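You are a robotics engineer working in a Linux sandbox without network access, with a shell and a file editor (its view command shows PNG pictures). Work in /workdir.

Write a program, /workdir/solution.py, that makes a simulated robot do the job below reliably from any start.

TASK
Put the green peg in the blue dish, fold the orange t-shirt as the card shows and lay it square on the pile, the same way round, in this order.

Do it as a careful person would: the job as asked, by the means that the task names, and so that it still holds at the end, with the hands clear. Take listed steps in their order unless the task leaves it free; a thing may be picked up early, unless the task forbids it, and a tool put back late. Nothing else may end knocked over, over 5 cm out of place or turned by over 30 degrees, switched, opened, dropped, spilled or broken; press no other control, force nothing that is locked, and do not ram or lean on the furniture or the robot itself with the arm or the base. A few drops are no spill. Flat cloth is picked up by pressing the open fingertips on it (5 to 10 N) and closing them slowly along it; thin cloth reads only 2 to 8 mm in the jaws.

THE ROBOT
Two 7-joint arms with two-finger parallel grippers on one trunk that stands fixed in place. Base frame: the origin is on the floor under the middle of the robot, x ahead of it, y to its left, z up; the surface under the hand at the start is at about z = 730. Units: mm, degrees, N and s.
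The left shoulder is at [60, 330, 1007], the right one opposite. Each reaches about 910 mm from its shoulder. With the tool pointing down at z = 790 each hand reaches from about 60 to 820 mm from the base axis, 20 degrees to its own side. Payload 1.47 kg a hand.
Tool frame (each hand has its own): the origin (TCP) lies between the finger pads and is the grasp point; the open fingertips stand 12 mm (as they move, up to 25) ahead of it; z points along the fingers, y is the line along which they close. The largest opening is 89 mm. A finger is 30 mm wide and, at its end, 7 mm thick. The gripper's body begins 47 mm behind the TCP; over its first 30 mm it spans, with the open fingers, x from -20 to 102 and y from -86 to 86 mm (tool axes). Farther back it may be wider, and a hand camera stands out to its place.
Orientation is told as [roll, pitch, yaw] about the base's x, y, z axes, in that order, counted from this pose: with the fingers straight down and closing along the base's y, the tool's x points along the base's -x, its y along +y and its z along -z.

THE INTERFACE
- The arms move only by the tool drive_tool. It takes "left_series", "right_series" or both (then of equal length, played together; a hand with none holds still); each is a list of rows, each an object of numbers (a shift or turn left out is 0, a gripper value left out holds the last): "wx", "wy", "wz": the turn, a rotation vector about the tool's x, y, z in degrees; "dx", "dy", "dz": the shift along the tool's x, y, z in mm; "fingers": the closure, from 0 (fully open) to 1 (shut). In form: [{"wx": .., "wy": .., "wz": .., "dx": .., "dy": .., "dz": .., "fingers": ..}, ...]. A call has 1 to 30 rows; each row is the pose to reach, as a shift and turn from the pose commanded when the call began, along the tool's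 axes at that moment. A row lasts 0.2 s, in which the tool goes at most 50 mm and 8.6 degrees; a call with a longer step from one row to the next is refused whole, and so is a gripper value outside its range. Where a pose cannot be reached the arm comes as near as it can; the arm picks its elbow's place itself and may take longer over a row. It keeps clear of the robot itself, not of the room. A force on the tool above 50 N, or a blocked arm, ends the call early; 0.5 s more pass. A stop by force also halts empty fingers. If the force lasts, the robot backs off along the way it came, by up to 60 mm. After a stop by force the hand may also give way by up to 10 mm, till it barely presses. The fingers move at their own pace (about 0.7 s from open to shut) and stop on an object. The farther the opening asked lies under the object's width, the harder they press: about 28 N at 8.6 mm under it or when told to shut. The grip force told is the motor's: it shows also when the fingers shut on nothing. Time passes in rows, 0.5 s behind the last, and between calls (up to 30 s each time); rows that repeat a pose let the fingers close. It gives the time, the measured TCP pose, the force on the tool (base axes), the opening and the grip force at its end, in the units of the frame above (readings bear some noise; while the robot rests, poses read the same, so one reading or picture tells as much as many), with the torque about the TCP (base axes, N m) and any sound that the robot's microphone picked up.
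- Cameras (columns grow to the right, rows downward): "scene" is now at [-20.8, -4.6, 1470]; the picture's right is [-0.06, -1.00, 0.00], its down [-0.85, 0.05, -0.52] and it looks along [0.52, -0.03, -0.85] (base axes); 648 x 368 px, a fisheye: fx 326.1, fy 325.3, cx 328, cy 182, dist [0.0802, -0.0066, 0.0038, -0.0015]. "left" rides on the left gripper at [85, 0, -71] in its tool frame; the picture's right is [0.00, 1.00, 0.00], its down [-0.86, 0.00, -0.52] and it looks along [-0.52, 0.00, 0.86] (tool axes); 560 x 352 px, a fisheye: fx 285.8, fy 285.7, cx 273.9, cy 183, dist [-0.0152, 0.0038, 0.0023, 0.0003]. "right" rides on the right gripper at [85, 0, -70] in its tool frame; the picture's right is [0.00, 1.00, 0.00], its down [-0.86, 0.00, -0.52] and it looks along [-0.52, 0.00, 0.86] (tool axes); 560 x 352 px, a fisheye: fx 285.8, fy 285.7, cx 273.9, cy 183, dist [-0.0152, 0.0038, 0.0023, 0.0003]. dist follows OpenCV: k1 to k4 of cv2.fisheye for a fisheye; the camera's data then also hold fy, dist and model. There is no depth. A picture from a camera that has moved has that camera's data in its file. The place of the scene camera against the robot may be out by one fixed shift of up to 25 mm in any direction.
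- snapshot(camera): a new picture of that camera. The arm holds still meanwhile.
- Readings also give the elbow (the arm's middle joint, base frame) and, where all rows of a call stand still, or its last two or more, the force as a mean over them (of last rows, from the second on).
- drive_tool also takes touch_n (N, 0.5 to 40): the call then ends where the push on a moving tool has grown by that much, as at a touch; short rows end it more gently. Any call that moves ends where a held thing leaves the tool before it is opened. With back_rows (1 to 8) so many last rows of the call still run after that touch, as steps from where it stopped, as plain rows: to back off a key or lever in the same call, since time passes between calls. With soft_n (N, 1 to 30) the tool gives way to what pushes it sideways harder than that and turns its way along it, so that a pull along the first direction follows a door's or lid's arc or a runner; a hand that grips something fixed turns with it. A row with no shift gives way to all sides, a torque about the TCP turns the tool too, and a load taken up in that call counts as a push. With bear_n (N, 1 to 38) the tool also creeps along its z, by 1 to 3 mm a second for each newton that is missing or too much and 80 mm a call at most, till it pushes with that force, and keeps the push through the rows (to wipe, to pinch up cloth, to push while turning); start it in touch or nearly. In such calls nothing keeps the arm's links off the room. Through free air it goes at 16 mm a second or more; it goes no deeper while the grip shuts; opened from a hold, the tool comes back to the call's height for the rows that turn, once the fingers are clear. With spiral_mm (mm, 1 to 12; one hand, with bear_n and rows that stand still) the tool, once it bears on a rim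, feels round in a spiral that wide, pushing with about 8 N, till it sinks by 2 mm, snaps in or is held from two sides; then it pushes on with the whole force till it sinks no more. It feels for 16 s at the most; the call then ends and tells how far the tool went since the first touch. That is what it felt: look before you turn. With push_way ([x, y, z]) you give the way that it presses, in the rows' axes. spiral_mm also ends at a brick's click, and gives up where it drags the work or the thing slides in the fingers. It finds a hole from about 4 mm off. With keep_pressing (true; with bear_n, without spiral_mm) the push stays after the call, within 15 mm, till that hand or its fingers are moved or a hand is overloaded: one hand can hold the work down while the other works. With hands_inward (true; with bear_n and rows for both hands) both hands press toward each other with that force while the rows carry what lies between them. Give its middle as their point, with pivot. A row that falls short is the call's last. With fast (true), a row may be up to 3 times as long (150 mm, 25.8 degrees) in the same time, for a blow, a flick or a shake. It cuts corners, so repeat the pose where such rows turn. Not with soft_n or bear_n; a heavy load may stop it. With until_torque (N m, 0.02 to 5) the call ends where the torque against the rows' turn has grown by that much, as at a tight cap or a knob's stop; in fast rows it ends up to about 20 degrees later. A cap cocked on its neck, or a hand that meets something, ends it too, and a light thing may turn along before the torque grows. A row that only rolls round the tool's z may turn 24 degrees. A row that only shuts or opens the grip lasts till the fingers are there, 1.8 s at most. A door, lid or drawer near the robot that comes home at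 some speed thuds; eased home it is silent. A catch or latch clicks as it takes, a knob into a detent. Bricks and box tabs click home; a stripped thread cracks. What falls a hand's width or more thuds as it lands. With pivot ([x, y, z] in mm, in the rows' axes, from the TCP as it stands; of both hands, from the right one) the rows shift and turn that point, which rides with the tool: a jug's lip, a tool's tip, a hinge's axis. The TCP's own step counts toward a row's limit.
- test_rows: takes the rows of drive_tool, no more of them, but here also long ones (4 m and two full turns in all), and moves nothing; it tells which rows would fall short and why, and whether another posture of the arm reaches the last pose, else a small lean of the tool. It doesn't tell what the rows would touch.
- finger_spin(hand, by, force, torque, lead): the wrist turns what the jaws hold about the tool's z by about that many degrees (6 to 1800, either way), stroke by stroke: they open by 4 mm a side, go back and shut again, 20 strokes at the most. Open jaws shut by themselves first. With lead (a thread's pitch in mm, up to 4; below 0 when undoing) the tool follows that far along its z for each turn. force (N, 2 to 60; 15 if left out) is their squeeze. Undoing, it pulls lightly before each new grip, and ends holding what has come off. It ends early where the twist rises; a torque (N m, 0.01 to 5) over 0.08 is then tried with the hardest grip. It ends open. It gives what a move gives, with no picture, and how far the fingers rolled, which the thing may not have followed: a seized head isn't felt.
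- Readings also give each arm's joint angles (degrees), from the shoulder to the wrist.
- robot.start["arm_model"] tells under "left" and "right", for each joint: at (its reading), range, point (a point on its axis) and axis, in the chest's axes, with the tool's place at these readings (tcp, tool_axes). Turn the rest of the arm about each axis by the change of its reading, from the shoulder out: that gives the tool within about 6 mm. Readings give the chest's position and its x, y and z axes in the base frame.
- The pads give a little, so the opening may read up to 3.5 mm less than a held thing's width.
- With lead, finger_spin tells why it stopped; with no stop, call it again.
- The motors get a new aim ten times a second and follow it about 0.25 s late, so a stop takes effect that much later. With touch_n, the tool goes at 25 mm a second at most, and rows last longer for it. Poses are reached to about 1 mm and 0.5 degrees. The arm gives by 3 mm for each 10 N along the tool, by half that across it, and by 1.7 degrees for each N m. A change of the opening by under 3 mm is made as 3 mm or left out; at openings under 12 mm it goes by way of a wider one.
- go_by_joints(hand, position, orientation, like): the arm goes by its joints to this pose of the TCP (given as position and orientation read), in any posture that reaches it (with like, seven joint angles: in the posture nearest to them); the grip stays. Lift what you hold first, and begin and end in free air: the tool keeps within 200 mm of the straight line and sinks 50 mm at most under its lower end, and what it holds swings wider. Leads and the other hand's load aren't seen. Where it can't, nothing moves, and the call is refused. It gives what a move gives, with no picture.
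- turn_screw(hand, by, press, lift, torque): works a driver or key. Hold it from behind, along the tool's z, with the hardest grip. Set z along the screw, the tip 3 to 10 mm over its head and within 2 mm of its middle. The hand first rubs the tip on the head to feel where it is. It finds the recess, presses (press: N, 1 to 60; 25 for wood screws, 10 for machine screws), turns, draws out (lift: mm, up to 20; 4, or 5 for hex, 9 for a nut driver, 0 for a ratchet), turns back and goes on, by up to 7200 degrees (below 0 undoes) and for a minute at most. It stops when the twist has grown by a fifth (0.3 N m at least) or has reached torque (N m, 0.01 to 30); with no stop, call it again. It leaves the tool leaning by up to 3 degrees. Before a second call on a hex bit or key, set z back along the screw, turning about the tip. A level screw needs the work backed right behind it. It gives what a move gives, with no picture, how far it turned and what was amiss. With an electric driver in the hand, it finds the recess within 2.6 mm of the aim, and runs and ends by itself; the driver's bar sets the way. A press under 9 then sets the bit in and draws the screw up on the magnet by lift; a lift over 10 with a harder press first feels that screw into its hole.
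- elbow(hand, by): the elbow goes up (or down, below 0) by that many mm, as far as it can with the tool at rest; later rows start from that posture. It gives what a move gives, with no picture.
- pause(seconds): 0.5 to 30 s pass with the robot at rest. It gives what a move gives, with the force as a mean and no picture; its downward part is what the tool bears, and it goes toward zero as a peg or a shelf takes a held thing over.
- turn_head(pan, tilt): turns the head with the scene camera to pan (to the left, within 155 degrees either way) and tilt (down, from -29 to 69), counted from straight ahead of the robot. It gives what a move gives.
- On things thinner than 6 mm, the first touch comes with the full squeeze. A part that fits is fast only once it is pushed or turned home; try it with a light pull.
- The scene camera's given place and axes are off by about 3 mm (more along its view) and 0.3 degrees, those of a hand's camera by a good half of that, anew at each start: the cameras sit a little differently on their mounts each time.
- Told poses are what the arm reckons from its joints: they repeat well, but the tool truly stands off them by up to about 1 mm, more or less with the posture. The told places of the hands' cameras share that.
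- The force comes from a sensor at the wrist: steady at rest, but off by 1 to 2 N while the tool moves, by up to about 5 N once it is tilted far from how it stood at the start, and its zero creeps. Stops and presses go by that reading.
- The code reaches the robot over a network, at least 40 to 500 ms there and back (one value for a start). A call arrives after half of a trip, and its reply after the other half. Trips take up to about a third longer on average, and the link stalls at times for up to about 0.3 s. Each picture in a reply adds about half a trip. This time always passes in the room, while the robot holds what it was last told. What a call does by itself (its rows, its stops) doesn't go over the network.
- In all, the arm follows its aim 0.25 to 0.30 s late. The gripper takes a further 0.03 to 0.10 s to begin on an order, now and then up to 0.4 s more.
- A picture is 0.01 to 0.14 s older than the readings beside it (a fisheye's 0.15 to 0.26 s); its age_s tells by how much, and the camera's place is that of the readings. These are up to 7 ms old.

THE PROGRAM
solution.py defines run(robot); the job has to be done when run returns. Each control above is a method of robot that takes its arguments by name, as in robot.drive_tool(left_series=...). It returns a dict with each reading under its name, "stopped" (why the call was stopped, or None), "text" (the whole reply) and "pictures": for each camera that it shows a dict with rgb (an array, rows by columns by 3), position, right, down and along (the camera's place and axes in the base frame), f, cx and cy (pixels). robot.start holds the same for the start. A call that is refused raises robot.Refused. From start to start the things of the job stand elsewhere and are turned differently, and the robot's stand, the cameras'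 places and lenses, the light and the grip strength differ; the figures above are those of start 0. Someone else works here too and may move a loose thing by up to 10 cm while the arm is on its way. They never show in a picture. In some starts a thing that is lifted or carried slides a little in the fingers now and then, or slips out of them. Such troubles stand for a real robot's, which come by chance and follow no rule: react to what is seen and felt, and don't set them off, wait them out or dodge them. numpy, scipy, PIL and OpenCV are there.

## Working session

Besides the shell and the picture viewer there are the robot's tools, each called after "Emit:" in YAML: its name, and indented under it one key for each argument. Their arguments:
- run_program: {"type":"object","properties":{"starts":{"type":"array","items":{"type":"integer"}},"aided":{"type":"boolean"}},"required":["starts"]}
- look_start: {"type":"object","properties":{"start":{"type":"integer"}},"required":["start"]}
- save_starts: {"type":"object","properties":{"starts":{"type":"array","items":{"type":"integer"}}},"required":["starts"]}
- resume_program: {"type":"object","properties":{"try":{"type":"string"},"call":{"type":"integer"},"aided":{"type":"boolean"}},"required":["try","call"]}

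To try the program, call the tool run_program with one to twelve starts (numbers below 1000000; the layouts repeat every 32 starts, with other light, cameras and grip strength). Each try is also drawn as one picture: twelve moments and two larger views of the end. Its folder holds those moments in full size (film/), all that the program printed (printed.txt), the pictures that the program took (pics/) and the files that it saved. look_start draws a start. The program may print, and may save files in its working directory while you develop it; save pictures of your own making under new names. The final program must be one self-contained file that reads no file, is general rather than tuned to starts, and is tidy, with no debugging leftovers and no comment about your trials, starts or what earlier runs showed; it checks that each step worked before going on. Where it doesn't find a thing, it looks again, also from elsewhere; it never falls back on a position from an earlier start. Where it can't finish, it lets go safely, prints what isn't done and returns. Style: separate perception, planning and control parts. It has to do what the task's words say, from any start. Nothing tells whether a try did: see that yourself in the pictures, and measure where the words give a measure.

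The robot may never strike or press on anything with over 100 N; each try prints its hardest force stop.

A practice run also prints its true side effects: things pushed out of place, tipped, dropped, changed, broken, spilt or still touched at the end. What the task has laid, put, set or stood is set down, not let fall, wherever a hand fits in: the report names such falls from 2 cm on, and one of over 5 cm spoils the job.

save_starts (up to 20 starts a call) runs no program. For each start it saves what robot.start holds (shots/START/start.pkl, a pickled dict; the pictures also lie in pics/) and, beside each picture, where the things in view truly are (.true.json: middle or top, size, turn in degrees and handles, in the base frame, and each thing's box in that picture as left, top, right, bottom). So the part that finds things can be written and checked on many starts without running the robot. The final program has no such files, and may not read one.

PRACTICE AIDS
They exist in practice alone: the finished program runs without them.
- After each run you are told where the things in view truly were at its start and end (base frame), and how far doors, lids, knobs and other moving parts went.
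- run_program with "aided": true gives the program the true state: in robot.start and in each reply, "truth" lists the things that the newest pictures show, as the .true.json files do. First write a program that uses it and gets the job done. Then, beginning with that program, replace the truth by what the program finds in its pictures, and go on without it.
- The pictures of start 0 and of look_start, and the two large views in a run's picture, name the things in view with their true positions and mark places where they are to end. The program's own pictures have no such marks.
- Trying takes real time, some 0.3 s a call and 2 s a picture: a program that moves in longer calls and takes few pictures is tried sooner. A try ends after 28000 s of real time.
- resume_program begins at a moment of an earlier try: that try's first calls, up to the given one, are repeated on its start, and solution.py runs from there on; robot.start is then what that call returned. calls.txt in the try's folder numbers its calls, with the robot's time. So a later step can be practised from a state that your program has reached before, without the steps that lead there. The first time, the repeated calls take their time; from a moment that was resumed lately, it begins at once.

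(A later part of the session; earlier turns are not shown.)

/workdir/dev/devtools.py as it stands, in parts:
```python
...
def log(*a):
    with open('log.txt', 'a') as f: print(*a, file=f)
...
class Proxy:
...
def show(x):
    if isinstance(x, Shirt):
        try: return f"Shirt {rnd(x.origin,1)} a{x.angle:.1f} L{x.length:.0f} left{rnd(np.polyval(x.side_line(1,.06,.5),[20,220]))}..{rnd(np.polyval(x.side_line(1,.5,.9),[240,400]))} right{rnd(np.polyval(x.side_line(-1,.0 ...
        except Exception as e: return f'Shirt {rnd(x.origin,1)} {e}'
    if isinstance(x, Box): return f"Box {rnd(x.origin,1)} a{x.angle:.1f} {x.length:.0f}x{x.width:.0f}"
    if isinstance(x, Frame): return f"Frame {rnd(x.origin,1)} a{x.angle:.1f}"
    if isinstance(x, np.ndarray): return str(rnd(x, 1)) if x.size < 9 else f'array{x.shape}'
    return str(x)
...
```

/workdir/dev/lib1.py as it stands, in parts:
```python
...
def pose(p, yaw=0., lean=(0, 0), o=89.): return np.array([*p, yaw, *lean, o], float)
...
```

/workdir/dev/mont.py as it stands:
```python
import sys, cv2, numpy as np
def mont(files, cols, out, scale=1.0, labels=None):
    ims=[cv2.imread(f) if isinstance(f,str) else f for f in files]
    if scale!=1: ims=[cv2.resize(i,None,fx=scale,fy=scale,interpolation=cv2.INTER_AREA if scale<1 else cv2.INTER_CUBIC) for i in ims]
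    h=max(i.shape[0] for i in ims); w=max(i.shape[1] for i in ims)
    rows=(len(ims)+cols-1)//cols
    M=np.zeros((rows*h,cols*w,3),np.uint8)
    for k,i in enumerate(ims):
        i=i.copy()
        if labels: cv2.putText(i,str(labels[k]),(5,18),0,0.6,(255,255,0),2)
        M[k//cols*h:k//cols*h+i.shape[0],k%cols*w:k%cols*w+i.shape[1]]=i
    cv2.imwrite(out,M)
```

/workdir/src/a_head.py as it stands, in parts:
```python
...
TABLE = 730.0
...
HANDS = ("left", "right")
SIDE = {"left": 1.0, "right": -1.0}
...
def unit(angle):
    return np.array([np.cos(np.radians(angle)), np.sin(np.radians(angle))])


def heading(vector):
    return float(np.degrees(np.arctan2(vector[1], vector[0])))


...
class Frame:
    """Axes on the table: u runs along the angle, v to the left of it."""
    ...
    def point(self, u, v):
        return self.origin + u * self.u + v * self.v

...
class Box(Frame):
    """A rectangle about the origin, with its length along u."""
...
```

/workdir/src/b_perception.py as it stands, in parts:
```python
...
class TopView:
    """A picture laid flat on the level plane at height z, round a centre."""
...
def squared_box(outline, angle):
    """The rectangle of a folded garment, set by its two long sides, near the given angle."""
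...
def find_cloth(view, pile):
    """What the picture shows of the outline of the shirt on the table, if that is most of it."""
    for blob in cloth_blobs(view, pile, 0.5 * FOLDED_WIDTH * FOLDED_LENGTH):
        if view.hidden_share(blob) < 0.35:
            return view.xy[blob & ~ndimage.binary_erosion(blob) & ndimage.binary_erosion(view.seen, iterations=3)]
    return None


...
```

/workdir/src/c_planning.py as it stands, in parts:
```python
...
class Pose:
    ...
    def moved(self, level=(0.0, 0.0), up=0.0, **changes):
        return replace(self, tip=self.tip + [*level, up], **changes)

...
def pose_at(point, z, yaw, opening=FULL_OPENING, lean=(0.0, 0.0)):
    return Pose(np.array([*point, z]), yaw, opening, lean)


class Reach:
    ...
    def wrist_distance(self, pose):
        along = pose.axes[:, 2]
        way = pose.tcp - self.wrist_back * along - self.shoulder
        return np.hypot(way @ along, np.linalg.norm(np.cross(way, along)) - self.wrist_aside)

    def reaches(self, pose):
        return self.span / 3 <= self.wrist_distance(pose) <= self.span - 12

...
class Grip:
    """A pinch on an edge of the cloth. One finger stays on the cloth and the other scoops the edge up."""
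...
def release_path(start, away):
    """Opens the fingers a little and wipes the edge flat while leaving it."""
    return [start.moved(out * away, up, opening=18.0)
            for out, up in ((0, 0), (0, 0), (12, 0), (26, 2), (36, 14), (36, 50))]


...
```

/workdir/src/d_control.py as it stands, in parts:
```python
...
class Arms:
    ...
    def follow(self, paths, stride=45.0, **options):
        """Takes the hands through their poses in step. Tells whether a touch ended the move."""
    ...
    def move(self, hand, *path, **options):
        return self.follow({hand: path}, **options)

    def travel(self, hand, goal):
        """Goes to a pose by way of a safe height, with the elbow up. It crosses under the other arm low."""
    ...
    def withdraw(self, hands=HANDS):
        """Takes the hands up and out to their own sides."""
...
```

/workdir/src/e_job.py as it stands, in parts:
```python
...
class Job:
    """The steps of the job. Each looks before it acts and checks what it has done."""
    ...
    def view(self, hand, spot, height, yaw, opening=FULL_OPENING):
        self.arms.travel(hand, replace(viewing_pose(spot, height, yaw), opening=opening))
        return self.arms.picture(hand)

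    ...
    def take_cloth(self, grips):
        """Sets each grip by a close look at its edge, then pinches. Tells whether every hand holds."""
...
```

```bash
cd /workdir && cat src/e_job.py; cat dev/devtools.py dev/build.py dev/x1.py dev/x2.py dev/x3.py dev/l.sh dev/v.py dev/ed.py dev/caps.py
```

```text
# ----------------------------------------------------------------------- job

class Job:
    """The steps of the job. Each looks before it acts and checks what it has done."""

    SEARCH_SPOTS = ((420.0, 200.0), (420.0, 60.0), (540.0, 150.0), (380.0, 350.0))

    def __init__(self, robot):
        self.arms = Arms(robot)
        self.pile = self.pile_top = self.shirt = self.half_width = None

    def view(self, hand, spot, height, yaw, opening=FULL_OPENING):
        self.arms.travel(hand, replace(viewing_pose(spot, height, yaw), opening=opening))
        return self.arms.picture(hand)

    def search(self, name, hand, find, z, first=(), opening=FULL_OPENING):
        """Looks from one place after another till the thing is found."""
        for spot in [*first, *(np.array(self.SEARCH_SPOTS) * [1, SIDE[hand]])]:
            found = find(search_view(self.view(hand, spot, 500, 0.0, opening), z))
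            if found is not None:
                return found
        raise Trouble(f"the {name} was not found")

    def measure_pile(self):
        self.arms.withdraw(["right"])
        rough = self.search("pile", "left", find_pile, TABLE + 40)
        aside = self.view("left", rough.point(90, 0), 380, rough.angle + 90)
        above = self.view("left", rough.origin, 380, rough.angle + 90)
        self.pile_top = top_height(above, aside, rough)
        self.pile = find_pile(TopView(above, rough.origin, 220, self.pile_top - 3))
        if self.pile is None:
            raise Trouble("the pile was not found")

    # The peg

    def locate_dish(self):
        rough = self.search("dish", "left", find_dish, TABLE + 25, [(560.0, self.pile.origin[1])])
        picture = self.view("left", rough.origin, 300, rough.angle % 180)
        dish = find_dish(TopView(picture, rough.origin, 220, TABLE + 25))
        if dish is None:
            raise Trouble("the dish was not found")
        return dish

    def take_peg(self):
        """Hovers over the peg till it is seen right under the hand, then grips its middle."""
        arms = self.arms
        peg = self.search("peg", "left", lambda view: find_peg(view, self.pile), TABLE + 10)
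        for _ in range(4):
            floor = self.pile_top if self.pile.inset(peg.origin) > 0 else TABLE
            hover = pose_at(peg.origin, floor + 95, wrap(peg.angle, 60, 180), 42.0)
            if np.linalg.norm(hover.tip - arms.pose["left"].tip) < 60:
                arms.move("left", hover)
            else:
                arms.travel("left", hover)
            aim, peg = peg, find_peg(TopView(arms.picture("left"), peg.origin, 160, floor + 12), self.pile)
            if peg is None:
                return None
            if np.linalg.norm(peg.origin - aim.origin) < 10:
                break
        grip = pose_at(peg.origin, floor + 4, wrap(peg.angle, hover.yaw, 180), 42.0)
        arms.move("left", grip.moved(up=50), grip.moved(up=28))
        if not arms.move("left", grip, touch_n=8):
            arms.move("left", replace(grip, opening=0.0))
            if 10 < arms.opening("left") < 32:
                return floor
        arms.let_go(["left"])
        return None

    def set_peg_down(self, dish, floor):
        """Carries the peg low, and lowers it into the dish if that is still in its place."""
        arms = self.arms
        start = arms.pose["left"].at_height(max(floor + 20, TABLE + 46))
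        *way, middle = peg_route(start.tip[:2], dish, self.pile)
        over = pose_at(middle, start.tip[2], wrap(dish.angle, 90, 180), 0.0)
        arms.move("left", start, *[pose_at(place, start.tip[2], start.yaw, 0.0) for place in way], over, stride=25)
        while arms.opening("left") > 10 and not dish_is_at(TopView(arms.picture("left"), dish.origin, 110, TABLE + 25), dish):
            raise Trouble("dish moved")
        if arms.opening("left") > 10:
            arms.move("left", over.at_height(TABLE + 26), touch_n=4)
            arms.move("left", over.at_height(TABLE + 2), stride=2.5, touch_n=4)
        arms.let_go(["left"])

    def peg_is_in(self, dish):
        picture = self.view("left", dish.origin, 300, dish.angle % 180)
        dish = find_dish(TopView(picture, dish.origin, 220, TABLE + 25))
        peg = find_peg(TopView(picture, self.arms.pose["left"].tip[:2], 220, TABLE + 17), self.pile)
        return dish is not None and peg is not None and dish.inset(peg.corners()).min() > 0

    def put_peg_in_dish(self):
        for _ in range(5):
            dish = self.locate_dish()
            floor = self.take_peg()
            if floor is not None:
                self.set_peg_down(dish, floor)
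                if self.peg_is_in(dish):
                    self.arms.withdraw(["left"])
                    return
        raise Trouble("the peg is not in the dish")

    # The shirt

    def locate_shirt(self, lengthwise=False):
        """Measures the shirt from right above it; lengthwise suits a shirt with its sides folded in."""
        for _ in range(3):
            if self.shirt is None:
                self.shirt = self.search("orange shirt", "right", lambda view: find_shirt(view, self.pile, 0.0),
                                         TABLE + 4, opening=14.0)
            known, middle = self.shirt, self.shirt.point(FOLDED_LENGTH, 0)
            if lengthwise:
                picture = self.view("right", middle, 370, known.angle - 90)
            else:
                picture = self.view("right", known.point(165, 0), 490, known.angle, opening=14.0)
            self.shirt = find_shirt(TopView(picture, middle, 400, TABLE + 4), self.pile, known.angle)
            if self.shirt is not None and np.linalg.norm(self.shirt.origin - known.origin) < 60:
                self.arms.withdraw(["right"])
                return self.shirt
        raise Trouble("the orange shirt could not be measured")

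    def take_cloth(self, grips):
        """Sets each grip by a close look at its edge, then pinches. Tells whether every hand holds."""
        for hand, grip in grips.items():
            self.arms.travel(hand, grip.landing().moved(up=95))
        for hand, grip in grips.items():
            edge = find_edge(self.arms.picture(hand), self.pile, grip.edge, grip.inward)
            if edge is None or np.linalg.norm(edge - grip.edge) > 14:
                self.arms.withdraw()
                return False
            grips[hand] = replace(grip, edge=edge)
        if self.arms.pinch(grips):
            return True
        self.arms.let_go(grips)
        self.arms.withdraw()
        return False

    def turn_over(self, crease, end_heights, end_leans):
        arms = self.arms
        arms.follow({hand: fold_path(arms.pose[hand], crease, end_heights[hand], end_leans[hand])
                     for hand in end_heights}, stride=48)
        arms.follow({hand: release_path(arms.pose[hand], -crease.v) for hand in end_heights})
        arms.withdraw()

    def room_for_left_hand(self, shirt):
        """How far the shirt has to go to the left for the left hand to reach its right hem corner."""
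        landing = side_grips(shirt, -1)["left"].landing()
        return next(shift for shift in np.arange(0.0, 200.0, 2.0)
                    if self.arms.reach["left"].reaches(landing.moved(shift * shirt.v)))

    def fold_left_side(self):
        for _ in range(3):
            shirt = self.locate_shirt()
            self.half_width = shirt.side_at(1, 100)
            grips = side_grips(shirt, 1)
            if self.take_cloth(grips):
                break
        else:
            raise Trouble("the left side of the shirt could not be gripped")
        shift = self.room_for_left_hand(shirt)
        if shift > 0:
            lift = {"left": 45.0, "right": 15.0}
            self.arms.follow({hand: [self.arms.pose[hand].moved(shift * shirt.v, lift[hand])] for hand in grips}, stride=16)
        crease = Frame(shirt.point(0, FOLDED_WIDTH / 2 + shift + 2), shirt.angle)
        self.turn_over(crease, {"left": 16, "right": 15}, {"left": 0, "right": 30})

    def fold_right_side(self):
        for _ in range(3):
            shirt = self.locate_shirt()
            grips = side_grips(shirt, -1)
            if self.take_cloth(grips):
                break
        else:
            raise Trouble("the right side of the shirt could not be gripped")
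        left = shirt.side_line(1, 0.06, 0.8)
        middle = shirt.length / 2
        half = np.polyval(left, middle) - shirt.side_at(-1, 100) - self.half_width
        width = np.clip(2 * half, FOLDED_WIDTH - 4, FOLDED_WIDTH + 6)
        crease = Frame(shirt.point(middle, np.polyval(left, middle) - width - 2),
                       shirt.angle + np.degrees(np.arctan(left[0])) + 180)
        self.turn_over(crease, {"left": 15, "right": 22}, {"left": 30, "right": 20})

    def fold_in_half(self):
        for _ in range(3):
            strip = self.locate_shirt(lengthwise=True)
            grips = hem_grips(strip)
            if self.take_cloth(grips):
                break
        else:
            raise Trouble("the hem could not be gripped")
        crease = Frame(strip.point(strip.shoulder() / 2, 0), strip.angle + 90)
        self.turn_over(crease, {"left": 24, "right": 24}, {"left": 0, "right": 20})


# ======================= DEV =======================
import time, json
T0 = time.time()
IDS = __IDS__
MODEL = __MODEL__
def log(*a):
    with open('log.txt', 'a') as f: print(*a, file=f)
def rnd(x, n=0): return np.round(np.asarray(x, float), n).tolist() if n else np.round(np.asarray(x, float)).astype(int).tolist()
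class Proxy:
    def __init__(s, robot):
        s.r = robot; s.Refused = robot.Refused; s.start = dict(robot.start); s.n = 0; s.watch = (); s.truth = {}; s.shown = None
        if 'arm_model' not in s.start: s.start.update({k: v for k, v in MODEL.items() if k not in s.start})
        if 'left_position' not in s.start: s.start.update(robot.pause(seconds=0.5)); s.start.update({k: v for k, v in MODEL.items() if k not in s.start})
        s.note(robot.start)
    def note(s, r):
        for t in r.get('truth') or []:
            if t['name'] != 'folded t-shirt' or t['centre'][2] > 750: s.truth[t['name']] = t
    def __getattr__(s, name):
        def call(**kw):
            import inspect
            who = [f.function for f in inspect.stack()[1:7] if f.function not in ('follow', 'move', 'run', '<module>', 'wrapped')][:2]
            try: r = getattr(s.r, name)(**kw)
            except s.Refused as e: log('REFUSED', name, who, str(e)[:400]); raise
            s.n += 1; s.note(r)
            if name == 'pause': return r
            if name == 'snapshot':
                t = s.truth.get('orange t-shirt'); d = t and ' '.join(f'{k[:4]}{rnd(v, 2 if k == "lies_open" else 0)}'.replace(', ', ',') for k, v in t.items() if k not in ('name', 'box', 'corners'))
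                log(f'{s.n} snap', kw['camera'], d if d != s.shown else ''); s.shown = d
                return r
            hands = [h for h in HANDS if h + '_series' in kw or kw.get('hand') == h]
            odd = [l for l in r['text'].split('\n') if ': [' not in l and not l.split(':')[0].endswith(('time', 'opening', 'force'))]
            def hs(h):
                Q = Rotation.from_euler('xyz', r[h + '_orientation'], degrees=True).as_matrix() @ TOOL_DOWN
                return f"| {h[0].upper()} {rnd(r[h + '_position'] + 25 * Q[:, 2], 1)} ln{rnd(np.degrees(np.arcsin(Q[:2, 2])))} F{rnd(r[h + '_ft_force'])} o{r[h + '_opening']} g{r[h + '_gripper_force']:.0f} J{rnd(r[h + '_joint angles'])}".replace(', ', ',')
            log(f"{s.n} {'/'.join(who)}{'*' if name != 'drive_tool' else ''} t={r['time']} w={time.time() - T0:.0f}", *map(hs, hands), *odd)
            if s.watch and name == 'drive_tool' and who[0] in s.watch: s.snapshot(camera='scene')
            return r
        return call
def show(x):
    if isinstance(x, Shirt):
        try: return f"Shirt {rnd(x.origin,1)} a{x.angle:.1f} L{x.length:.0f} left{rnd(np.polyval(x.side_line(1,.06,.5),[20,220]))}..{rnd(np.polyval(x.side_line(1,.5,.9),[240,400]))} right{rnd(np.polyval(x.side_line(-1,.06,.5),[20,220]))}..{rnd(np.polyval(x.side_line(-1,.5,.9),[240,400]))} tips{rnd(x.sleeve_tip(1))}{rnd(x.sleeve_tip(-1))} sh{x.shoulder():.0f}"
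        except Exception as e: return f'Shirt {rnd(x.origin,1)} {e}'
    if isinstance(x, Box): return f"Box {rnd(x.origin,1)} a{x.angle:.1f} {x.length:.0f}x{x.width:.0f}"
    if isinstance(x, Frame): return f"Frame {rnd(x.origin,1)} a{x.angle:.1f}"
    if isinstance(x, np.ndarray): return str(rnd(x, 1)) if x.size < 9 else f'array{x.shape}'
    return str(x)
def trace(*names):
    for name in names:
        def make(f, name):
            def wrapped(*a, **k):
                r = f(*a, **k); log('   >', name, show(r), ('from ' + show(a[2])) if name == 'find_edge' else ''); return r
            return wrapped
        globals()[name] = make(globals()[name], name)
trace('find_peg', 'find_dish', 'find_pile', 'top_height', 'measure_shirt', 'find_edge', 'dish_is_at')
def start_id(robot): return IDS.get(tuple(robot.start.get('left_position', ())))
import sys,glob,re
src=''.join(open(f).read() for f in sorted(glob.glob('/workdir/src/[a-e]_*.py')))
if len(sys.argv)>1:
    lib=open('/workdir/dev/lib1.py').read()
    d=open('/workdir/dev/devtools.py').read()
    d=d.replace('__IDS__',re.search(r'^IDS = (.*)$',lib,re.M)[1]).replace('__MODEL__',re.search(r'^MODEL = (.*)$',lib,re.M)[1])
    src+=d+open(sys.argv[1]).read()
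else: src+=open('/workdir/src/f_run.py').read()
open('/workdir/solution.py','w').write(src); compile(src,'solution.py','exec'); print(len(src.split('\n')),'lines')
def run(robot):
    P = Proxy(robot); job = Job(P); P.watch = ('turn_over', 'fold_left_side')
    log({k: (v.get('centre') or v.get('top'), v.get('yaw')) for k, v in P.truth.items() if 'teal' not in k})
    try:
        for step in (job.measure_pile, job.put_peg_in_dish, job.fold_left_side, job.fold_right_side, job.fold_in_half):
            log('=====', step.__name__); step()
        job.view('right', job.shirt.point(330, 0), 330, -90)
    except (Trouble, robot.Refused) as e:
        log('TROUBLE', e); print('TROUBLE', e)
def run(robot):
    P = Proxy(robot); job = Job(P); arms = job.arms
    job.pile = Box(np.array([465.4, 161.8]), -3.7, 223, 180); job.pile_top = 766.
    def eye(): P.snapshot(camera='left')
    try:
        picture = job.view('right', (630, -165), 330, -90)
        packet = squared_box(find_cloth(TopView(picture, (630, -165), 220, TABLE + 12), job.pile), 0.); log(show(packet))
        arms.travel('left', pose_at((500, 100), 860, 270, lean=(0, -35)))
        grip = Grip(packet.point(-packet.length / 2, 0), packet.angle, packet.angle - 90, opening=47., scoop=8.)
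        job.take_cloth({'right': grip}); eye(); P.snapshot(camera='right')
        s = arms.pose['right']; L = 200
        path = [s.moved(0.55 * L * (1 - np.cos(a)) * packet.u, (1005 - s.tip[2]) * np.sin(a) * (0.6 + 0.4 * np.sin(a))) for a in np.radians(np.arange(10, 91, 10))]
        arms.move('right', *path[:4], stride=30); eye()
        arms.move('right', *path[4:], stride=30); eye(); P.snapshot(camera='scene')
        arms.travel('left', pose_at((480, 470), 900, 270, lean=(0, -35)))
        pile = job.pile; top = job.pile_top
        s = arms.pose['right']
        turned = replace(s, yaw=pile.angle - 270)
        over = pose_at(pile.point(pile.length / 2 + 20, 0), 1005, turned.yaw, 0., 15 * pile.u)
        arms.move('right', turned); eye(); P.snapshot(camera='scene')
        arms.move('right', over, stride=25); eye()
        def at(u, z, lean): return pose_at(pile.point(u, 0), top + z, turned.yaw, 0., lean * pile.u)
        end = -pile.length / 2 + 30
        arms.move('right', at(pile.length / 2 + 20, 185, 15), at(60, 150, 25), stride=15); eye()
        arms.move('right', at(0, 95, 38), stride=15); eye()
        arms.move('right', at(end + 22, 28, 50), at(end, 20, 50), stride=15); eye()
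        arms.move('right', *release_path(arms.pose['right'], -pile.u)); eye()
        arms.withdraw(['right'])
        job.view('left', pile.origin, 330, pile.angle + 90)
    except (Trouble, robot.Refused) as e:
        log('TROUBLE', e); print('TROUBLE', e)
def run(robot):
    P = Proxy(robot); job = Job(P); arms = job.arms
    job.pile = Box(np.array([465.4, 161.8]), -3.7, 223, 180); job.pile_top = 766.
    def eye(*c):
        for k in c or ('scene',): P.snapshot(camera=k)
    def packet_at(spot):
        picture = job.view('right', spot, 330, -90)
        packet = squared_box(find_cloth(TopView(picture, spot, 220, TABLE + 12), job.pile), 0.); log(show(packet)); return packet
    try:
        packet = packet_at((630, -165))
        grip = Grip(packet.point(-packet.length / 2, 0), packet.angle, packet.angle - 90, opening=37., scoop=6.)
        job.take_cloth({'right': grip})
        s = arms.pose['right']
        arms.move('right', s.moved(-130 * packet.u, 2, lean=30 * packet.u), stride=22)
        arms.move('right', *release_path(arms.pose['right'], -packet.u))
        packet = packet_at(packet.point(-130, 0))
        arms.withdraw(['right'])
        grips = {'left': Grip(packet.point(packet.length / 2 - 40, packet.width / 2), packet.angle - 90, packet.angle + 180, 47., 9.),
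                 'right': Grip(packet.point(-packet.length / 2 + 30, packet.width / 2), packet.angle - 90, packet.angle, 47., 9.)}
        log(job.take_cloth(grips)); eye('left', 'right')
        S = dict(arms.pose); pile = job.pile; top = job.pile_top
        path = {h: [s.moved(-60 * np.sin(a) * packet.v, (950 - s.tip[2]) * np.sin(a), lean=s.lean * np.cos(a)) for a in np.radians(np.arange(15, 91, 15))] for h, s in S.items()}
        arms.follow(path, stride=30); eye('scene', 'left', 'right')
        U = {h: packet.local(s.tip[:2])[0] for h, s in S.items()}
        def at(*rows): return {h: [pose_at(pile.point(U[h], v), top + z, S[h].yaw + pile.angle - packet.angle, 0., lean * pile.v) for v, z, lean in rows] for h in S}
        hw = pile.width / 2; end = -hw + 38
        arms.follow(at((hw + 10, 184, 25)), stride=28); eye('scene')
        arms.follow(at((hw + 10, 160, 28), (hw - 15, 130, 32), (15, 80, 40)), stride=15); eye('scene', 'right')
        arms.follow(at((end + 18, 30, 45), (end, 22, 45)), stride=15); eye('scene', 'right')
        arms.follow({h: release_path(arms.pose[h], -pile.v) for h in S})
        arms.withdraw()
        job.view('left', pile.origin, 330, pile.angle + 90)
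    except (Trouble, robot.Refused) as e:
        log('TROUBLE', e); print('TROUBLE', e)
#!/bin/bash
# usage: l.sh run [from-pattern]  : compact log
f=$(ls -d /workdir/runs/$1* | tail -1)/log.txt
sed -n "/${2:-.}/,\$p" $f | grep -v "travel/view\|withdraw/\|snap [a-z]* $" | cut -c1-${3:-250}
import sys,glob,cv2,os; sys.path.insert(0,'/workdir/dev')
from mont import mont
# usage: v.py run-prefix [pattern] [cols] [scale] [from] [to]
run=sorted(glob.glob('/workdir/runs/'+sys.argv[1]+('' if 'start' in sys.argv[1] else '*')))[-1]
pat=sys.argv[2] if len(sys.argv)>2 else 'pics/*.png'
cols=int(sys.argv[3]) if len(sys.argv)>3 else 3
sc=float(sys.argv[4]) if len(sys.argv)>4 else 1
f=[x for x in sorted(glob.glob(run+'/'+pat)) if not os.path.basename(x).startswith('000_')]
if len(sys.argv)>5: f=f[int(sys.argv[5]):(int(sys.argv[6]) if len(sys.argv)>6 else None)]
print(run,len(f))
ims=[cv2.imread(x) for x in f]
ims=[cv2.rotate(i,cv2.ROTATE_180) if ('_left.png' in x or '_right.png' in x) else i for i,x in zip(ims,f)]
mont(ims,cols,'/workdir/dev/m1.png',scale=sc,labels=[os.path.basename(x)[:-4] for x in f])
def sub(f,a,b):
    p='/workdir/'+f; s=open(p).read()
    assert s.count(a)==1,(f,s.count(a),a[:60])
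    open(p,'w').write(s.replace(a,b))
def cut(f,a,b,new):
    """replace from the start of a up to (not including) b; b=None: to the end"""
    p='/workdir/'+f; s=open(p).read()
    i=s.index(a); j=len(s) if b is None else s.index(b,i+1)
    open(p,'w').write(s[:i]+new+s[j:])
exec(open('/workdir/dev/off.py').read())
import re
lib=open('/workdir/dev/lib1.py').read()
exec(re.search(r'^MODEL = .*$',lib,re.M)[0]); Rot=Rotation
exec(lib[lib.index('class Kin'):lib.index('T0=time')])
K={h:Kin(MODEL,h) for h in HANDS}; RE={h:Reach(MODEL,h) for h in HANDS}
def segs(h,q):
    x,R,P,A=K[h].fk(np.radians(q)); z=R[:,2]
    return {'up':(P[0],P[3]),'fore':(P[3],P[5]),'wr':(P[5]-A[5]*30,P[5]+A[5]*30),'fl':(x-z*260,x-z*110)}
def sd(a,b):
    p=np.linspace(*a,25); q=np.linspace(*b,25); return np.linalg.norm(p[:,None]-q[None],axis=2).min()
def gap(ql,qr,n=3):
    L,R=segs('left',ql),segs('right',qr)
    return sorted((round(sd(a,b)),f'L{i}-R{j}') for i,a in L.items() for j,b in R.items())[:n]
def body(h,q):
    S=segs(h,q); return round(min(np.linspace(*S[k],25)[:,:2].__abs__().__pow__(2).sum(1).min()**.5 for k in ('fore','fl')))
def solve(h,pose,j3=0):
    pose=RE[h].leaned(pose); q0=np.radians(RE[h].posture(pose)); q0[2]=np.radians(j3)
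    q,e,a=K[h].ik(pose.tcp,pose.axes,q0,rest=q0,it=120); return np.degrees(q),e+a,pose
if __name__=='__main__':
    print('hit',gap([32,43,6,74,4,58,30],[29,2,8,117,-8,67,-136]))
    print('ok hem',gap([49,26,16,123,-20,31,169],[18,-7,3,165,-1,33,111]))
    print('ok hem end',gap([33,66,9,48,-10,59,130],[8,60,-3,54,5,85,95]))
    print('ok flap',gap([69,67,7,47,-7,69,-104],[-15,32,5,111,-1,38,-11]),gap([93,52,-32,83,29,55,-126],[35,38,-41,113,39,44,-29]))
    print('body hit',body('right',[127,62,-64,115,6,24,173]),'ok',body('right',[98,35,-45,106,-20,33,172]))
    for vl,vr in ((0,0),(8,8),(12,12),(0,20),(15,15),(10,20)):
        print('V',vl,vr)
        for name,c,ang,v,z,ln in (('pinch',(511,-165),-4,70,735,-9),('hang',(511,-165),-4,0,950,0),('top0',(465,162),-4,100,950,25),('end0',(465,162),-4,-52,790,40),('top9',(469,299),-4,100,950,30),('end9',(469,299),-4,-52,790,40),('end16',(380,141),16,-52,790,40),('end13',(449,189),28,-52,790,40),('top13',(449,189),28,100,950,25),('end7',(412,143),-11,-52,790,40),('top6',(383,289),0,100,950,25)):
            f=Frame(np.array(c,float),ang)
            ql,el,pl=solve('left',pose_at(f.point(72,v),z,ang+180,0,ln*f.v-vl*f.u)); qr,er,pr=solve('right',pose_at(f.point(-82,v),z,ang,0,ln*f.v+vr*f.u))
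            print('   ',name,gap(ql,qr,1),'body',body('right',qr),'err %.0f %.0f'%(el,er),np.round(pl.lean),np.round(pr.lean)) if (vl,vr) in((0,0),(12,12)) else print(gap(ql,qr,1)[0][0],end=' ')
        print()
```

```bash
cd /workdir && ls runs && ls runs/010* runs/010*/film runs/010*/pics | head -80; cat dev/off.py; cat start0/pics/*.true.json 2>/dev/null | head -50; cat shots/0/pics/*scene*.true.json | head -80
```

```text
002_start2
003_start2
004_start2
005_start1
005_start18
006_start1
006_start15
006_start18
006_start2
006_start6
006_start8
007_start0
007_start2
007_start7
008_start0
008_start2
008_start7
009_start0
009_start2
009_start7
010_start0
011_start0
runs/010_start0:
calls.txt
film
film.png
log.txt
pics
printed.txt
solution.py

runs/010_start0/film:
00_0s.png
01_17s.png
02_35s.png
03_52s.png
04_72s.png
05_90s.png
06_121s.png
07_148s.png
08_176s.png
09_214s.png
10_252s.png
11_285s.png

runs/010_start0/pics:
155_right.json
155_right.png
162_right.json
162_right.png
167_left.json
167_left.png
168_right.json
168_right.png
170_left.json
170_left.png
172_left.json
172_left.png
173_scene.json
173_scene.png
178_left.json
178_left.png
179_scene.json
179_scene.png
181_left.json
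181_left.png
183_left.json
183_left.png
185_left.json
185_left.png
import sys,glob,json; sys.path.insert(0,'/workdir/dev')
from mont import mont
exec(''.join(open(f).read() for f in sorted(glob.glob('/workdir/src/[a-c]_*.py'))))
def load(f,o=89):
    p=json.load(open(f[:-4]+'.json')); p['rgb']=cv2.imread(f)[...,::-1].copy()
    for k in ('position','right','down','along'): p[k]=np.array(p[k],float)
    if 'scene' not in f:
        r,d,a=(p[k] for k in ('right','down','along'))
        X=-0.86*d-0.52*a; Z=-0.52*d+0.86*a; Q=np.array([X/np.linalg.norm(X),r,Z/np.linalg.norm(Z)]).T
        p['tool']=(p['position']-Q@[85,0,-70.5],Q,o)
    return p
def files(run,cam): return sorted(glob.glob(f'/workdir/runs/{run}/pics/*{cam}.png'))
def draw(view,mask=None,box=None):
    im=np.uint8(view.rgb[...,::-1]).copy(); im[~view.seen]//=3
    if mask is not None: im[mask&~ndimage.binary_erosion(mask)]=(255,0,0)
    if box is not None: im[np.abs(box.inset(view.xy))<.6*view.cell]=(0,255,0)
    return im[::-1,::-1].copy()
{"time_s": 0.0, "things": [{"name": "green peg", "centre": [325.0, -17.0, 738.0], "size": [82.0, 22.0, 16.0], "yaw": 17.0, "tilt": 0, "foot_top_z": [730.0, 746.0], "box": [311, 199, 328, 231]}, {"name": "kid dish", "top": [727.0, 125.0, 735.0], "size": [122.0, 92.0], "yaw": -90.0}, {"name": "orange t-shirt", "centre": [536.0, -215.0, 732.0], "corners": [[651.0, -468.0, 733.0], [651.0, 37.0, 733.0], [305.0, -49.0, 732.0], [304.0, -382.0, 732.0]], "top_z": 738.0, "own_corners": [[304.0, -382.0, 732.0], [305.0, -49.0, 732.0], [651.0, 37.0, 733.0], [651.0, -468.0, 733.0]], "lies_open": 1.0, "neck": [739.0, -215.0, 732.0], "box": [295, 95, 460, 224]}, {"name": "folded t-shirt", "centre": [465.0, 165.0, 761.0], "size": [189.0, 229.0, 21.0], "yaw": -95.0, "tilt": 0, "foot_top_z":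 [751.0, 772.0], "box": [213, 136, 288, 207]}, {"name": "folded t-shirt", "centre": [463.0, 153.0, 740.0], "size": [189.0, 229.0, 21.0], "yaw": -97.0, "tilt": 0, "foot_top_z": [728.0, 752.0], "box": [215, 149, 290, 212]}, {"name": "teal mailer right inner wall", "centre": [406.0, 327.0, 731.0], "handles": [[406.0, 306.0, 731.0]], "moves": "turns", "axis": [-1.0, 0.0, 0.0], "pivot": [406.0, 356.0, 731.0], "now": -0.0, "shut_open": [90.0, 0.0], "box": [179, 179, 205, 211]}, {"name": "teal mailer right wall top", "centre": [406.0, 359.0, 731.0], "moves": "turns", "axis": [-1.0, 0.0, 0.0], "pivot": [406.0, 363.0, 731.0], "now": -0.0, "shut_open": [90.0, 0.0], "box": [177, 179, 186, 211]}, {"name": "teal mailer right outer wall", "centre": [406.0, 392.0, 731.0], "moves": "turns", "axis": [-1.0, 0.0, 0.0], "pivot": [406.0, 422.0, 731.0], "now": -0.0, "shut_open": [90.0, 0.0], "box": [157, 179, 183, 214]}]}
```

View /workdir/start0/pics/000_scene.png

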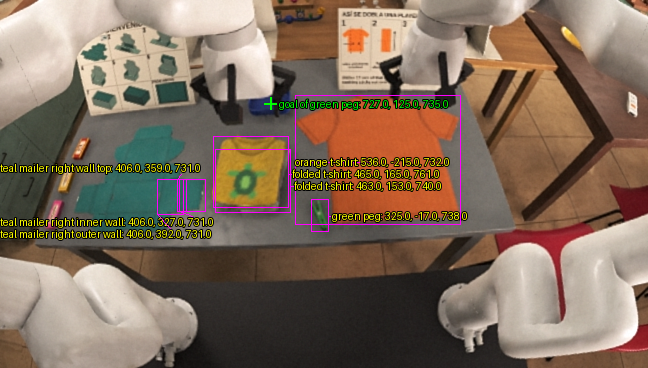

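```bash
cd /workdir && cat > dev/t3.py <<'E'
exec(open('/workdir/dev/caps.py').read().split("if __name__")[0])
print(RE['left'].span,RE['left'].wrist_back,RE['left'].wrist_aside,RE['left'].shoulder)
PILES=[(465,165,-5),(465,264,-15),(450,251,8),(429,224,18),(401,199,14),(422,241,0),(383,289,1),(412,143,-11),(464,288,-5),(469,299,-4),(479,257,27),(465,249,-10),(447,209,6),(449,189,28),(454,187,-8),(513,279,22),(380,141,16),(428,225,13),(501,297,16),(416,244,-2)]
def need(h,p,d):
    for l in range(0,91):
        if RE[h].reaches(replace(p,lean=l*d)): return l
for i,(x,y,a) in enumerate(PILES):
    f=Frame(np.array([x,y],float),a); out=[]
    for u,z in((150,1000),(150,950),(110,930),(85,790)):
        p=pose_at(f.point(u,-64),z,a-270); b=unit(heading(p.tip-RE['right'].shoulder))
        out.append((need('right',p,b),need('right',p,f.u)))
    p=pose_at(f.point(-85,64),790,a+270); q=pose_at(f.point(-120,64),790,a+270)
    print(i,out,'L end',round(RE['left'].wrist_distance(p)),round(RE['left'].wrist_distance(q)))
for x in (550,600,650,700,750):
    print(x,[need('left',pose_at((x,y),735,270),unit(heading((x-60,y-330)))) for y in (-50,-100,-150,-200,-250)])
E
python3 dev/t3.py
```

```text
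648.8124330250291 246.80193 75.98238913682698 [  59.966  330.188 1006.9  ]
0 [(7, 9), (3, 4), (0, 0), (0, 0)] L end 269 235
1 [(14, 26), (10, 19), (5, 10), (0, 0)] L end 270 237
2 [(22, 27), (19, 23), (11, 14), (2, 2)] L end 229 196
3 [(20, 22), (16, 19), (8, 9), (0, 0)] L end 209 182
4 [(11, 13), (7, 8), (0, 0), (0, 0)] L end 191 164
5 [(13, 18), (9, 13), (3, 3), (0, 0)] L end 210 176
6 [(15, 23), (11, 17), (5, 8), (0, 0)] L end 171 138
7 [(0, 0), (0, 0), (0, 0), (0, 0)] L end 232 198
8 [(22, 36), (19, 30), (13, 21), (4, 7)] L end 256 223
9 [(25, 40), (22, 35), (15, 26), (7, 12)] L end 261 227
10 [(36, 39), (33, 35), (23, 25), (14, 15)] L end 249 223
11 [(15, 24), (11, 18), (5, 9), (0, 0)] L end 262 229
12 [(15, 18), (11, 14), (4, 5), (0, 0)] L end 234 202
13 [(22, 23), (18, 19), (9, 10), (0, 0)] L end 240 221
14 [(6, 9), (3, 4), (0, 0), (0, 0)] L end 256 222
15 [(44, 49), (41, 46), (31, 34), (21, 24)] L end 280 250
16 [(1, 1), (0, 0), (0, 0), (0, 0)] L end 199 179
17 [(18, 21), (14, 17), (6, 8), (0, 0)] L end 209 179
18 [(42, 49), (39, 46), (29, 34), (20, 24)] L end 271 239
19 [(11, 16), (8, 11), (1, 2), (0, 0)] L end 205 172
550 [0, 0, 0, 2, 11]
600 [0, 0, 3, 10, 19]
650 [0, 4, 11, 19, 28]
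700 [7, 13, 21, 30, 43]
750 [17, 24, 33, 47, None]
```

```bash
cd /workdir && cat > dev/x4.py <<'E'
def run(robot):
    P = Proxy(robot); job = Job(P); arms = job.arms
    job.pile = Box(np.array([465.4, 161.8]), -3.7, 223, 180); job.pile_top = 766.
    def eye(*c):
        for k in c or ('scene',): P.snapshot(camera=k)
    def packet_at(spot, angle=0.):
        picture = job.view('right', spot, 330, -90)
        packet = squared_box(find_cloth(TopView(picture, spot, 260, TABLE + 12), job.pile), angle); log(show(packet)); return packet
    try:
        packet = packet_at((630, -165))
        arms.travel('left', pose_at((470, 230), 900, 270, lean=(0, -35)))
        grip = Grip(packet.point(-packet.length / 2, 0), packet.angle, packet.angle - 270, opening=37., scoop=6.)
        job.take_cloth({'right': grip})
        s = arms.pose['right']; L = 150
        def at(axle, h, lean=20): return pose_at(axle + L * unit(h), s.tip[2], h - 450, 0., -lean * unit(h))
        h = packet.angle + 180; axle = s.tip[:2] - L * unit(h)
        axle = axle + (s.tip[0] - 330) * unit(h)
        arms.move('right', at(axle, h, 5), stride=25); eye('left')
        for a, b in ((h, 240), (240, 300), (300, 360)):
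            path = []
            for k in np.linspace(a, b, 7)[1:]:
                axle = axle + np.radians(10) * (40 if k < 270 else 0) * unit(k); path.append(at(axle, k))
            arms.move('right', *path, stride=30); eye('left')
        arms.move('right', *release_path(arms.pose['right'], unit(0)))
        packet = packet_at(axle + 65 * unit(0))
        eye('left')
        arms.withdraw()
        grips = {h: Grip(packet.point(packet.length / 2, 64 * SIDE[h]), packet.angle + 180, packet.angle + 270 * SIDE[h], 37., 6.) for h in HANDS}
        log(job.take_cloth(grips)); eye('left', 'right')
        S = dict(arms.pose); pile = job.pile; top = job.pile_top
        path = {h: [s.moved(-130 * (1 - np.cos(a)) * packet.u, (1000 - s.tip[2]) * np.sin(a) * (0.6 + 0.4 * np.sin(a)), lean=(0., 0.)) for a in np.radians(np.arange(10, 91, 10))] for h, s in S.items()}
        arms.follow(path, stride=30); eye('scene', 'left', 'right')
        def both(*rows): return {h: [pose_at(pile.point(u, 64 * SIDE[h]), top + z, pile.angle + 270 * SIDE[h], 0., lean * pile.u) for u, z, lean in rows] for h in S}
        end = -pile.length / 2 + 28
        arms.follow(both((160, 234, 20)), stride=28); eye('scene')
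        arms.follow(both((160, 175, 20)), stride=20); eye('scene', 'left')
        arms.follow(both((90, 150, 20), (20, 105, 20)), stride=20); eye('scene', 'left')
        arms.follow(both((end + 35, 34, 15), (end, 26, 10)), stride=15); eye('scene', 'left')
        arms.follow({h: release_path(arms.pose[h], -pile.u) for h in S})
        arms.withdraw()
        job.view('left', pile.origin, 330, pile.angle + 90)
        arms.travel('left', pose_at(pile.point(0, 250), 850, 270, lean=(0, -40))); eye('left')
    except (Trouble, robot.Refused) as e:
        log('TROUBLE', e); print('TROUBLE', e)
E
python3 dev/build.py dev/x4.py
```

```text
874 lines
```

Emit:
resume_program:
  try: "009_start0"
  call: 121
  aided: true

```text
start 0: the program ran to its end; ended at 350 s after 66 calls; force stops 0; side effects: none; picture: runs/012_start0/film.png
truly, at the start (base frame, mm): green peg middle [325.0, -17.0, 738.0], turned 17.0 degrees; kid dish top [727.0, 125.0, 735.0], turned -90.0 degrees; orange t-shirt middle [536.0, -215.0, 732.0], its own corners (two of the hem, then the upper outer ends) [[304.0, -382.0, 732.0], [305.0, -49.0, 732.0], [651.0, 37.0, 733.0], [651.0, -468.0, 733.0]], the middle of its top edge [739.0, -215.0, 732.0], 100% lying open; folded t-shirt middle [465.0, 165.0, 761.0], turned -95.0 degrees; folded t-shirt middle [463.0, 153.0, 740.0], turned -97.0 degrees; teal mailer right inner wall middle [406.0, 327.0, 731.0], turned to -0.0 degrees (shut 90.0, open 0.0); teal mailer right wall top middle [406.0, 359.0, 731.0], turned to -0.0 degrees (shut 90.0, open 0.0); teal mailer right outer wall middle [406.0, 392.0, 731.0], turned to -0.0 degrees (shut 90.0, open 0.0)
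truly, at the end (base frame, mm): green peg middle [729.0, 126.0, 743.0], turned 90.0 degrees; kid dish top [727.0, 125.0, 735.0], turned -90.0 degrees; orange t-shirt middle [442.0, 156.0, 783.0], its own corners (two of the hem, then the upper outer ends) [[555.0, 198.0, 779.0], [542.0, 88.0, 778.0], [479.0, 224.0, 790.0], [469.0, 103.0, 782.0]], the middle of its top edge [549.0, 116.0, 777.0], 28% lying open; teal mailer right back ear middle [486.0, 402.0, 731.0], turned to 0.0 degrees (shut 90.0, open 0.0); teal mailer back wall middle [487.0, 505.0, 731.0], turned to -0.0 degrees (shut 90.0, open 0.0); teal mailer right outer wall middle [406.0, 392.0, 731.0], turned to -0.0 degrees (shut 90.0, open 0.0); teal mailer right lid wing middle [567.0, 411.0, 731.0], turned to 0.0 degrees (shut 90.0, open 0.0); teal mailer right wall top middle [406.0, 359.0, 731.0], turned to -0.0 degrees (shut 90.0, open 0.0); teal mailer middle [406.0, 505.0, 731.0], turned -90.0 degrees; teal mailer lid middle [567.0, 505.0, 731.0], turned to -0.0 degrees (shut 90.0, open 0.0); teal mailer right inner wall middle [406.0, 327.0, 731.0], turned to -0.0 degrees (shut 90.0, open 0.0); teal mailer right front ear middle [327.0, 403.0, 731.0], turned to -0.0 degrees (shut 90.0, open 0.0); teal mailer front wall middle [325.0, 505.0, 731.0], turned to 0.0 degrees (shut 90.0, open 0.0); teal mailer tuck flap middle [642.0, 505.0, 731.0], turned to -0.0 degrees (shut 90.0, open 0.0); teal mailer left back ear middle [486.0, 607.0, 731.0], turned to 0.0 degrees (shut 90.0, open 0.0); teal mailer left lid wing middle [567.0, 598.0, 731.0], turned to 0.0 degrees (shut 90.0, open 0.0)
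truly, parts that move: teal mailer right inner wall turns from 90 (shut) to 0 (open) degrees: -0 at the start, -0 to -0 on the way, -0 at the end; teal mailer right wall top turns from 90 (shut) to 0 (open) degrees: -0 at the start, -0 to -0 on the way, -0 at the end; teal mailer right outer wall turns from 90 (shut) to 0 (open) degrees: -0 at the start, -0 to -0 on the way, -0 at the end; teal mailer right back ear turns from 90 (shut) to 0 (open) degrees: 0 at the start, 0 to 0 on the way, 0 at the end; teal mailer right front ear turns from 90 (shut) to 0 (open) degrees: -0 at the start, -0 to -0 on the way, -0 at the end; teal mailer back wall turns from 90 (shut) to 0 (open) degrees: -0 at the start, -0 to -0 on the way, -0 at the end; teal mailer right lid wing turns from 90 (shut) to 0 (open) degrees: 0 at the start, 0 to 0 on the way, 0 at the end; teal mailer front wall turns from 90 (shut) to 0 (open) degrees: 0 at the start, 0 to 0 on the way, 0 at the end
```

```bash
cd /workdir && bash dev/l.sh 012 . 230 && python3 dev/v.py 012 'pics/*.png' 4 0.8
```

```text
4 snap right cent[629,-170,742] top_772 own_[[747,-210,735],[749,-144,732],[637,-245,743],[649,-124,744]] lies0.25 neck[733,-154,732]
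Box [637.0, -166.9] a-1.6 222x184
5 travel/_run_code* t=236.4 w=8 | L [469.8,229.9,929.6] ln[0,-35] F[1,1,0] o88.6 g0 J[32,-8,-36,132,34,62,68]
6 travel/_run_code t=237.7 w=8 | L [469.9,230.1,900.0] ln[0,-35] F[1,1,0] o88.6 g0 J[32,-5,-36,134,38,59,64]
7 travel/take_cloth* t=242.7 w=12 | R [540.1,-164.3,930.3] ln[8,0] F[0,0,0] o88.9 g0 J[22,2,-2,118,-3,52,114]
8 travel/take_cloth t=244.3 w=14 | R [539.7,-164.0,832.8] ln[8,0] F[0,0,0] o37.1 g0 J[22,10,-2,126,-5,37,115]
   > find_edge [533.0, -164.1] from [526.1, -163.9]
11 pinch/take_cloth t=247.6 w=21 | R [547.0,-164.2,738.0] ln[8,0] F[0,0,1] o37.1 g0 J[22,24,-2,126,-5,23,116]
12 pinch/take_cloth t=255.2 w=62 | R [564.7,-164.7,736.5] ln[8,0] F[-2,0,6] o7.9 g13 J[21,26,-2,122,-5,24,115]
13 pinch/take_cloth t=256.3 w=69 | R [563.7,-165.1,748.5] ln[8,0] F[0,0,0] o7.6 g11 J[21,24,-2,123,-4,26,115]
14 _run_code/_run_module_as_main t=259.2 w=85 | R [330.0,-159.7,749.2] ln[5,0] F[0,0,0] o7.6 g11 J[31,-6,1,164,-8,18,132]
15 snap left cent[405,-161,743] top_780 own_[[524,-198,735],[523,-131,732],[415,-237,743],[423,-115,745]] lies0.24 neck[508,-141,732]
16 _run_code/_run_module_as_main t=262.9 w=107 | R [372.1,-316.1,747.9] ln[5,17] F[0,0,0] o6.8 g10 J[38,-6,-43,163,36,22,-9]
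17 snap left cent[405,-249,743] top_782 own_[[489,-159,735],[428,-130,732],[477,-272,743],[370,-214,745]] lies0.25 neck[431,-148,732]
18 _run_code/_run_module_as_main t=266.6 w=131 | R [519.3,-329.0,748.4] ln[-10,17] F[0,0,0] o6.8 g9 J[28,31,-38,116,41,60,-66]
19 snap left cent[479,-267,743] top_780 own_[[447,-149,735],[390,-184,732],[536,-218,742],[430,-278,745]] lies0.25 neck[407,-192,732]
20 _run_code/_run_module_as_main t=270.1 w=152 | R [593.9,-199.2,749.3] ln[-20,0] F[0,0,0] o6.5 g8 J[30,49,-25,80,22,76,-91]
21 snap left cent[521,-203,743] top_781 own_[[403,-169,734],[404,-236,732],[507,-129,742],[505,-250,745]] lies0.24 neck[419,-226,732]
22 _run_code/_run_module_as_main t=272.8 w=168 | R [629.8,-198.6,798.7] ln[-20,0] F[0,0,-1] o17.6 g0 J[26,54,-25,63,22,88,-89]
27 snap right cent[522,-203,742] top_770 own_[[403,-169,734],[405,-236,732],[507,-129,742],[505,-250,745]] lies0.25 neck[419,-226,732]
Box [512.7, -201.8] a1.7 222x181
30 travel/take_cloth* t=286.5 w=180 | L [608.8,-99.0,930.1] ln[-1,-6] F[0,0,0] o88.6 g0 J[37,50,-3,46,8,82,126]
31 travel/take_cloth t=288.2 w=182 | L [609.3,-132.2,831.8] ln[-1,-6] F[1,1,0] o37.1 g0 J[39,59,-3,47,8,72,128]
32 travel/take_cloth* t=292.9 w=185 | R [612.2,-263.0,929.8] ln[-8,0] F[0,0,0] o88.9 g0 J[8,25,-2,85,2,78,94]
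33 travel/take_cloth t=295.1 w=186 | R [611.9,-262.8,833.1] ln[-8,0] F[0,0,0] o37.1 g0 J[8,29,-2,94,2,65,94]
   > find_edge [614.8, -134.7] from [621.6, -134.5]
   > find_edge [618.6, -262.7] from [625.4, -262.5]
38 pinch/take_cloth t=300.9 w=201 | L [601.2,-137.7,739.2] ln[-2,-5] F[0,0,2] o37.1 g0 J[40,66,-3,49,8,64,128] | R [604.8,-263.4,738.4] ln[-8,0] F[0,0,1] o37.1 g0 J[8,37,-2,99,2,52,93]
39 pinch/take_cloth t=308.5 w=255 | L [586.1,-136.7,737.5] ln[-5,-3] F[1,0,6] o7.9 g13 J[41,66,-2,47,8,68,128] | R [589.4,-263.3,737.1] ln[-7,0] F[1,0,6] o7.6 g26 J[9,34,-2,104,3,49,93]
40 pinch/take_cloth t=309.6 w=264 | L [583.8,-136.7,748.5] ln[-5,-3] F[1,0,0] o7.6 g12 J[41,65,-2,47,8,70,129] | R [587.1,-263.5,748.3] ln[-8,0] F[0,0,0] o7.2 g26 J[9,32,-2,105,3,50,93]
True
41 snap left cent[517,-203,742] top_775 own_[[402,-167,734],[403,-237,732],[504,-129,742],[503,-249,745]] lies0.23 neck[418,-226,732]
43 _run_code/_run_module_as_main t=314.6 w=295 | L [453.8,-140.6,1000.7] ln[0,0] F[1,0,0] o7.6 g12 J[54,29,-6,69,3,82,140] | R [457.9,-267.2,1000.3] ln[0,0] F[0,0,0] o7.2 g25 J[11,-14,-2,122,0,72,98]
44 snap scene cent[454,-207,922] top_1025 own_[[444,-151,811],[446,-256,807],[459,-135,897],[455,-255,890]] lies0.08 neck[471,-232,809]
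45 snap left cent[453,-207,922] top_1026 own_[[440,-151,811],[445,-256,807],[458,-135,897],[455,-255,890]] lies0.08 neck[469,-233,809]
46 snap right cent[451,-207,922] top_1026 own_[[435,-151,812],[439,-256,808],[454,-135,897],[452,-255,890]] lies0.09 neck[461,-233,809]
47 _run_code/_run_module_as_main t=319.6 w=328 | L [629.9,214.6,1001.5] ln[20,-1] F[1,0,1] o7.6 g11 J[32,4,-20,109,-2,47,99] | R [622.4,88.2,1000.3] ln[20,-2] F[0,0,0] o7.2 g25 J[35,35,10,64,-22,69,142]
48 snap scene cent[625,150,921] top_1023 own_[[619,207,809],[612,102,804],[640,221,898],[621,103,887]] lies0.08 neck[637,124,809]
49 _run_code/_run_module_as_main t=321.6 w=341 | L [629.8,215.6,940.8] ln[20,-1] F[0,0,0] o7.6 g10 J[31,7,-19,116,-1,37,99] | R [621.3,87.3,940.3] ln[20,-1] F[0,0,0] o7.2 g25 J[34,35,10,75,-23,58,145]
50 snap scene cent[626,148,861] top_964 own_[[624,204,749],[616,101,745],[642,219,837],[623,102,828]] lies0.08 neck[640,122,750]
51 snap left cent[626,148,861] top_964 own_[[624,205,749],[615,101,746],[642,219,837],[623,102,828]] lies0.08 neck[641,122,750]
52 _run_code/_run_module_as_main t=325.0 w=365 | L [490.3,224.6,870.0] ln[20,-1] F[1,0,0] o7.6 g11 J[29,-12,-16,149,-18,23,115] | R [481.6,96.6,870.5] ln[20,-1] F[0,0,0] o7.2 g26 J[42,21,10,107,-29,44,163]
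53 snap scene cent[533,155,811] top_893 own_[[606,203,736],[587,103,732],[562,225,797],[551,106,787]] lies0.18 neck[609,125,732]
55 _run_code/_run_module_as_main t=328.7 w=395 | L [387.4,232.1,790.6] ln[10,-1] F[1,0,1] o7.6 g11 J[32,-14,-17,163,-18,21,118] | R [378.8,103.6,791.4] ln[10,0] F[0,0,0] o7.2 g25 J[43,22,14,117,-22,38,167]
56 snap scene cent[455,159,784] top_815 own_[[564,206,779],[557,97,779],[487,230,790],[484,108,783]] lies0.24 neck[563,125,778]
57 snap left cent[455,159,784] top_815 own_[[564,207,779],[557,97,779],[487,230,790],[484,108,783]] lies0.24 neck[563,125,778]
58 _run_code/_run_module_as_main t=332.5 w=420 | L [351.6,234.6,840.6] ln[8,0] F[0,0,0] o17.6 g0 J[32,-30,-14,164,-16,40,118] | R [342.9,105.1,840.3] ln[10,0] F[0,0,0] o18.4 g0 J[45,14,16,120,-18,44,167]
63 snap left cent[442,156,783] top_803 own_[[555,198,779],[542,88,778],[479,224,790],[469,103,782]] lies0.28 neck[549,116,777]
64 travel/_run_code* t=348.2 w=434 | L [482.3,411.4,930.4] ln[0,-40] F[1,1,1] o88.9 g0 J[-41,9,11,114,33,82,48]
65 travel/_run_code t=349.7 w=436 | L [481.3,410.5,850.1] ln[0,-40] F[1,1,1] o88.9 g0 J[-40,15,11,119,33,71,43]
/workdir/runs/012_start0 24
```

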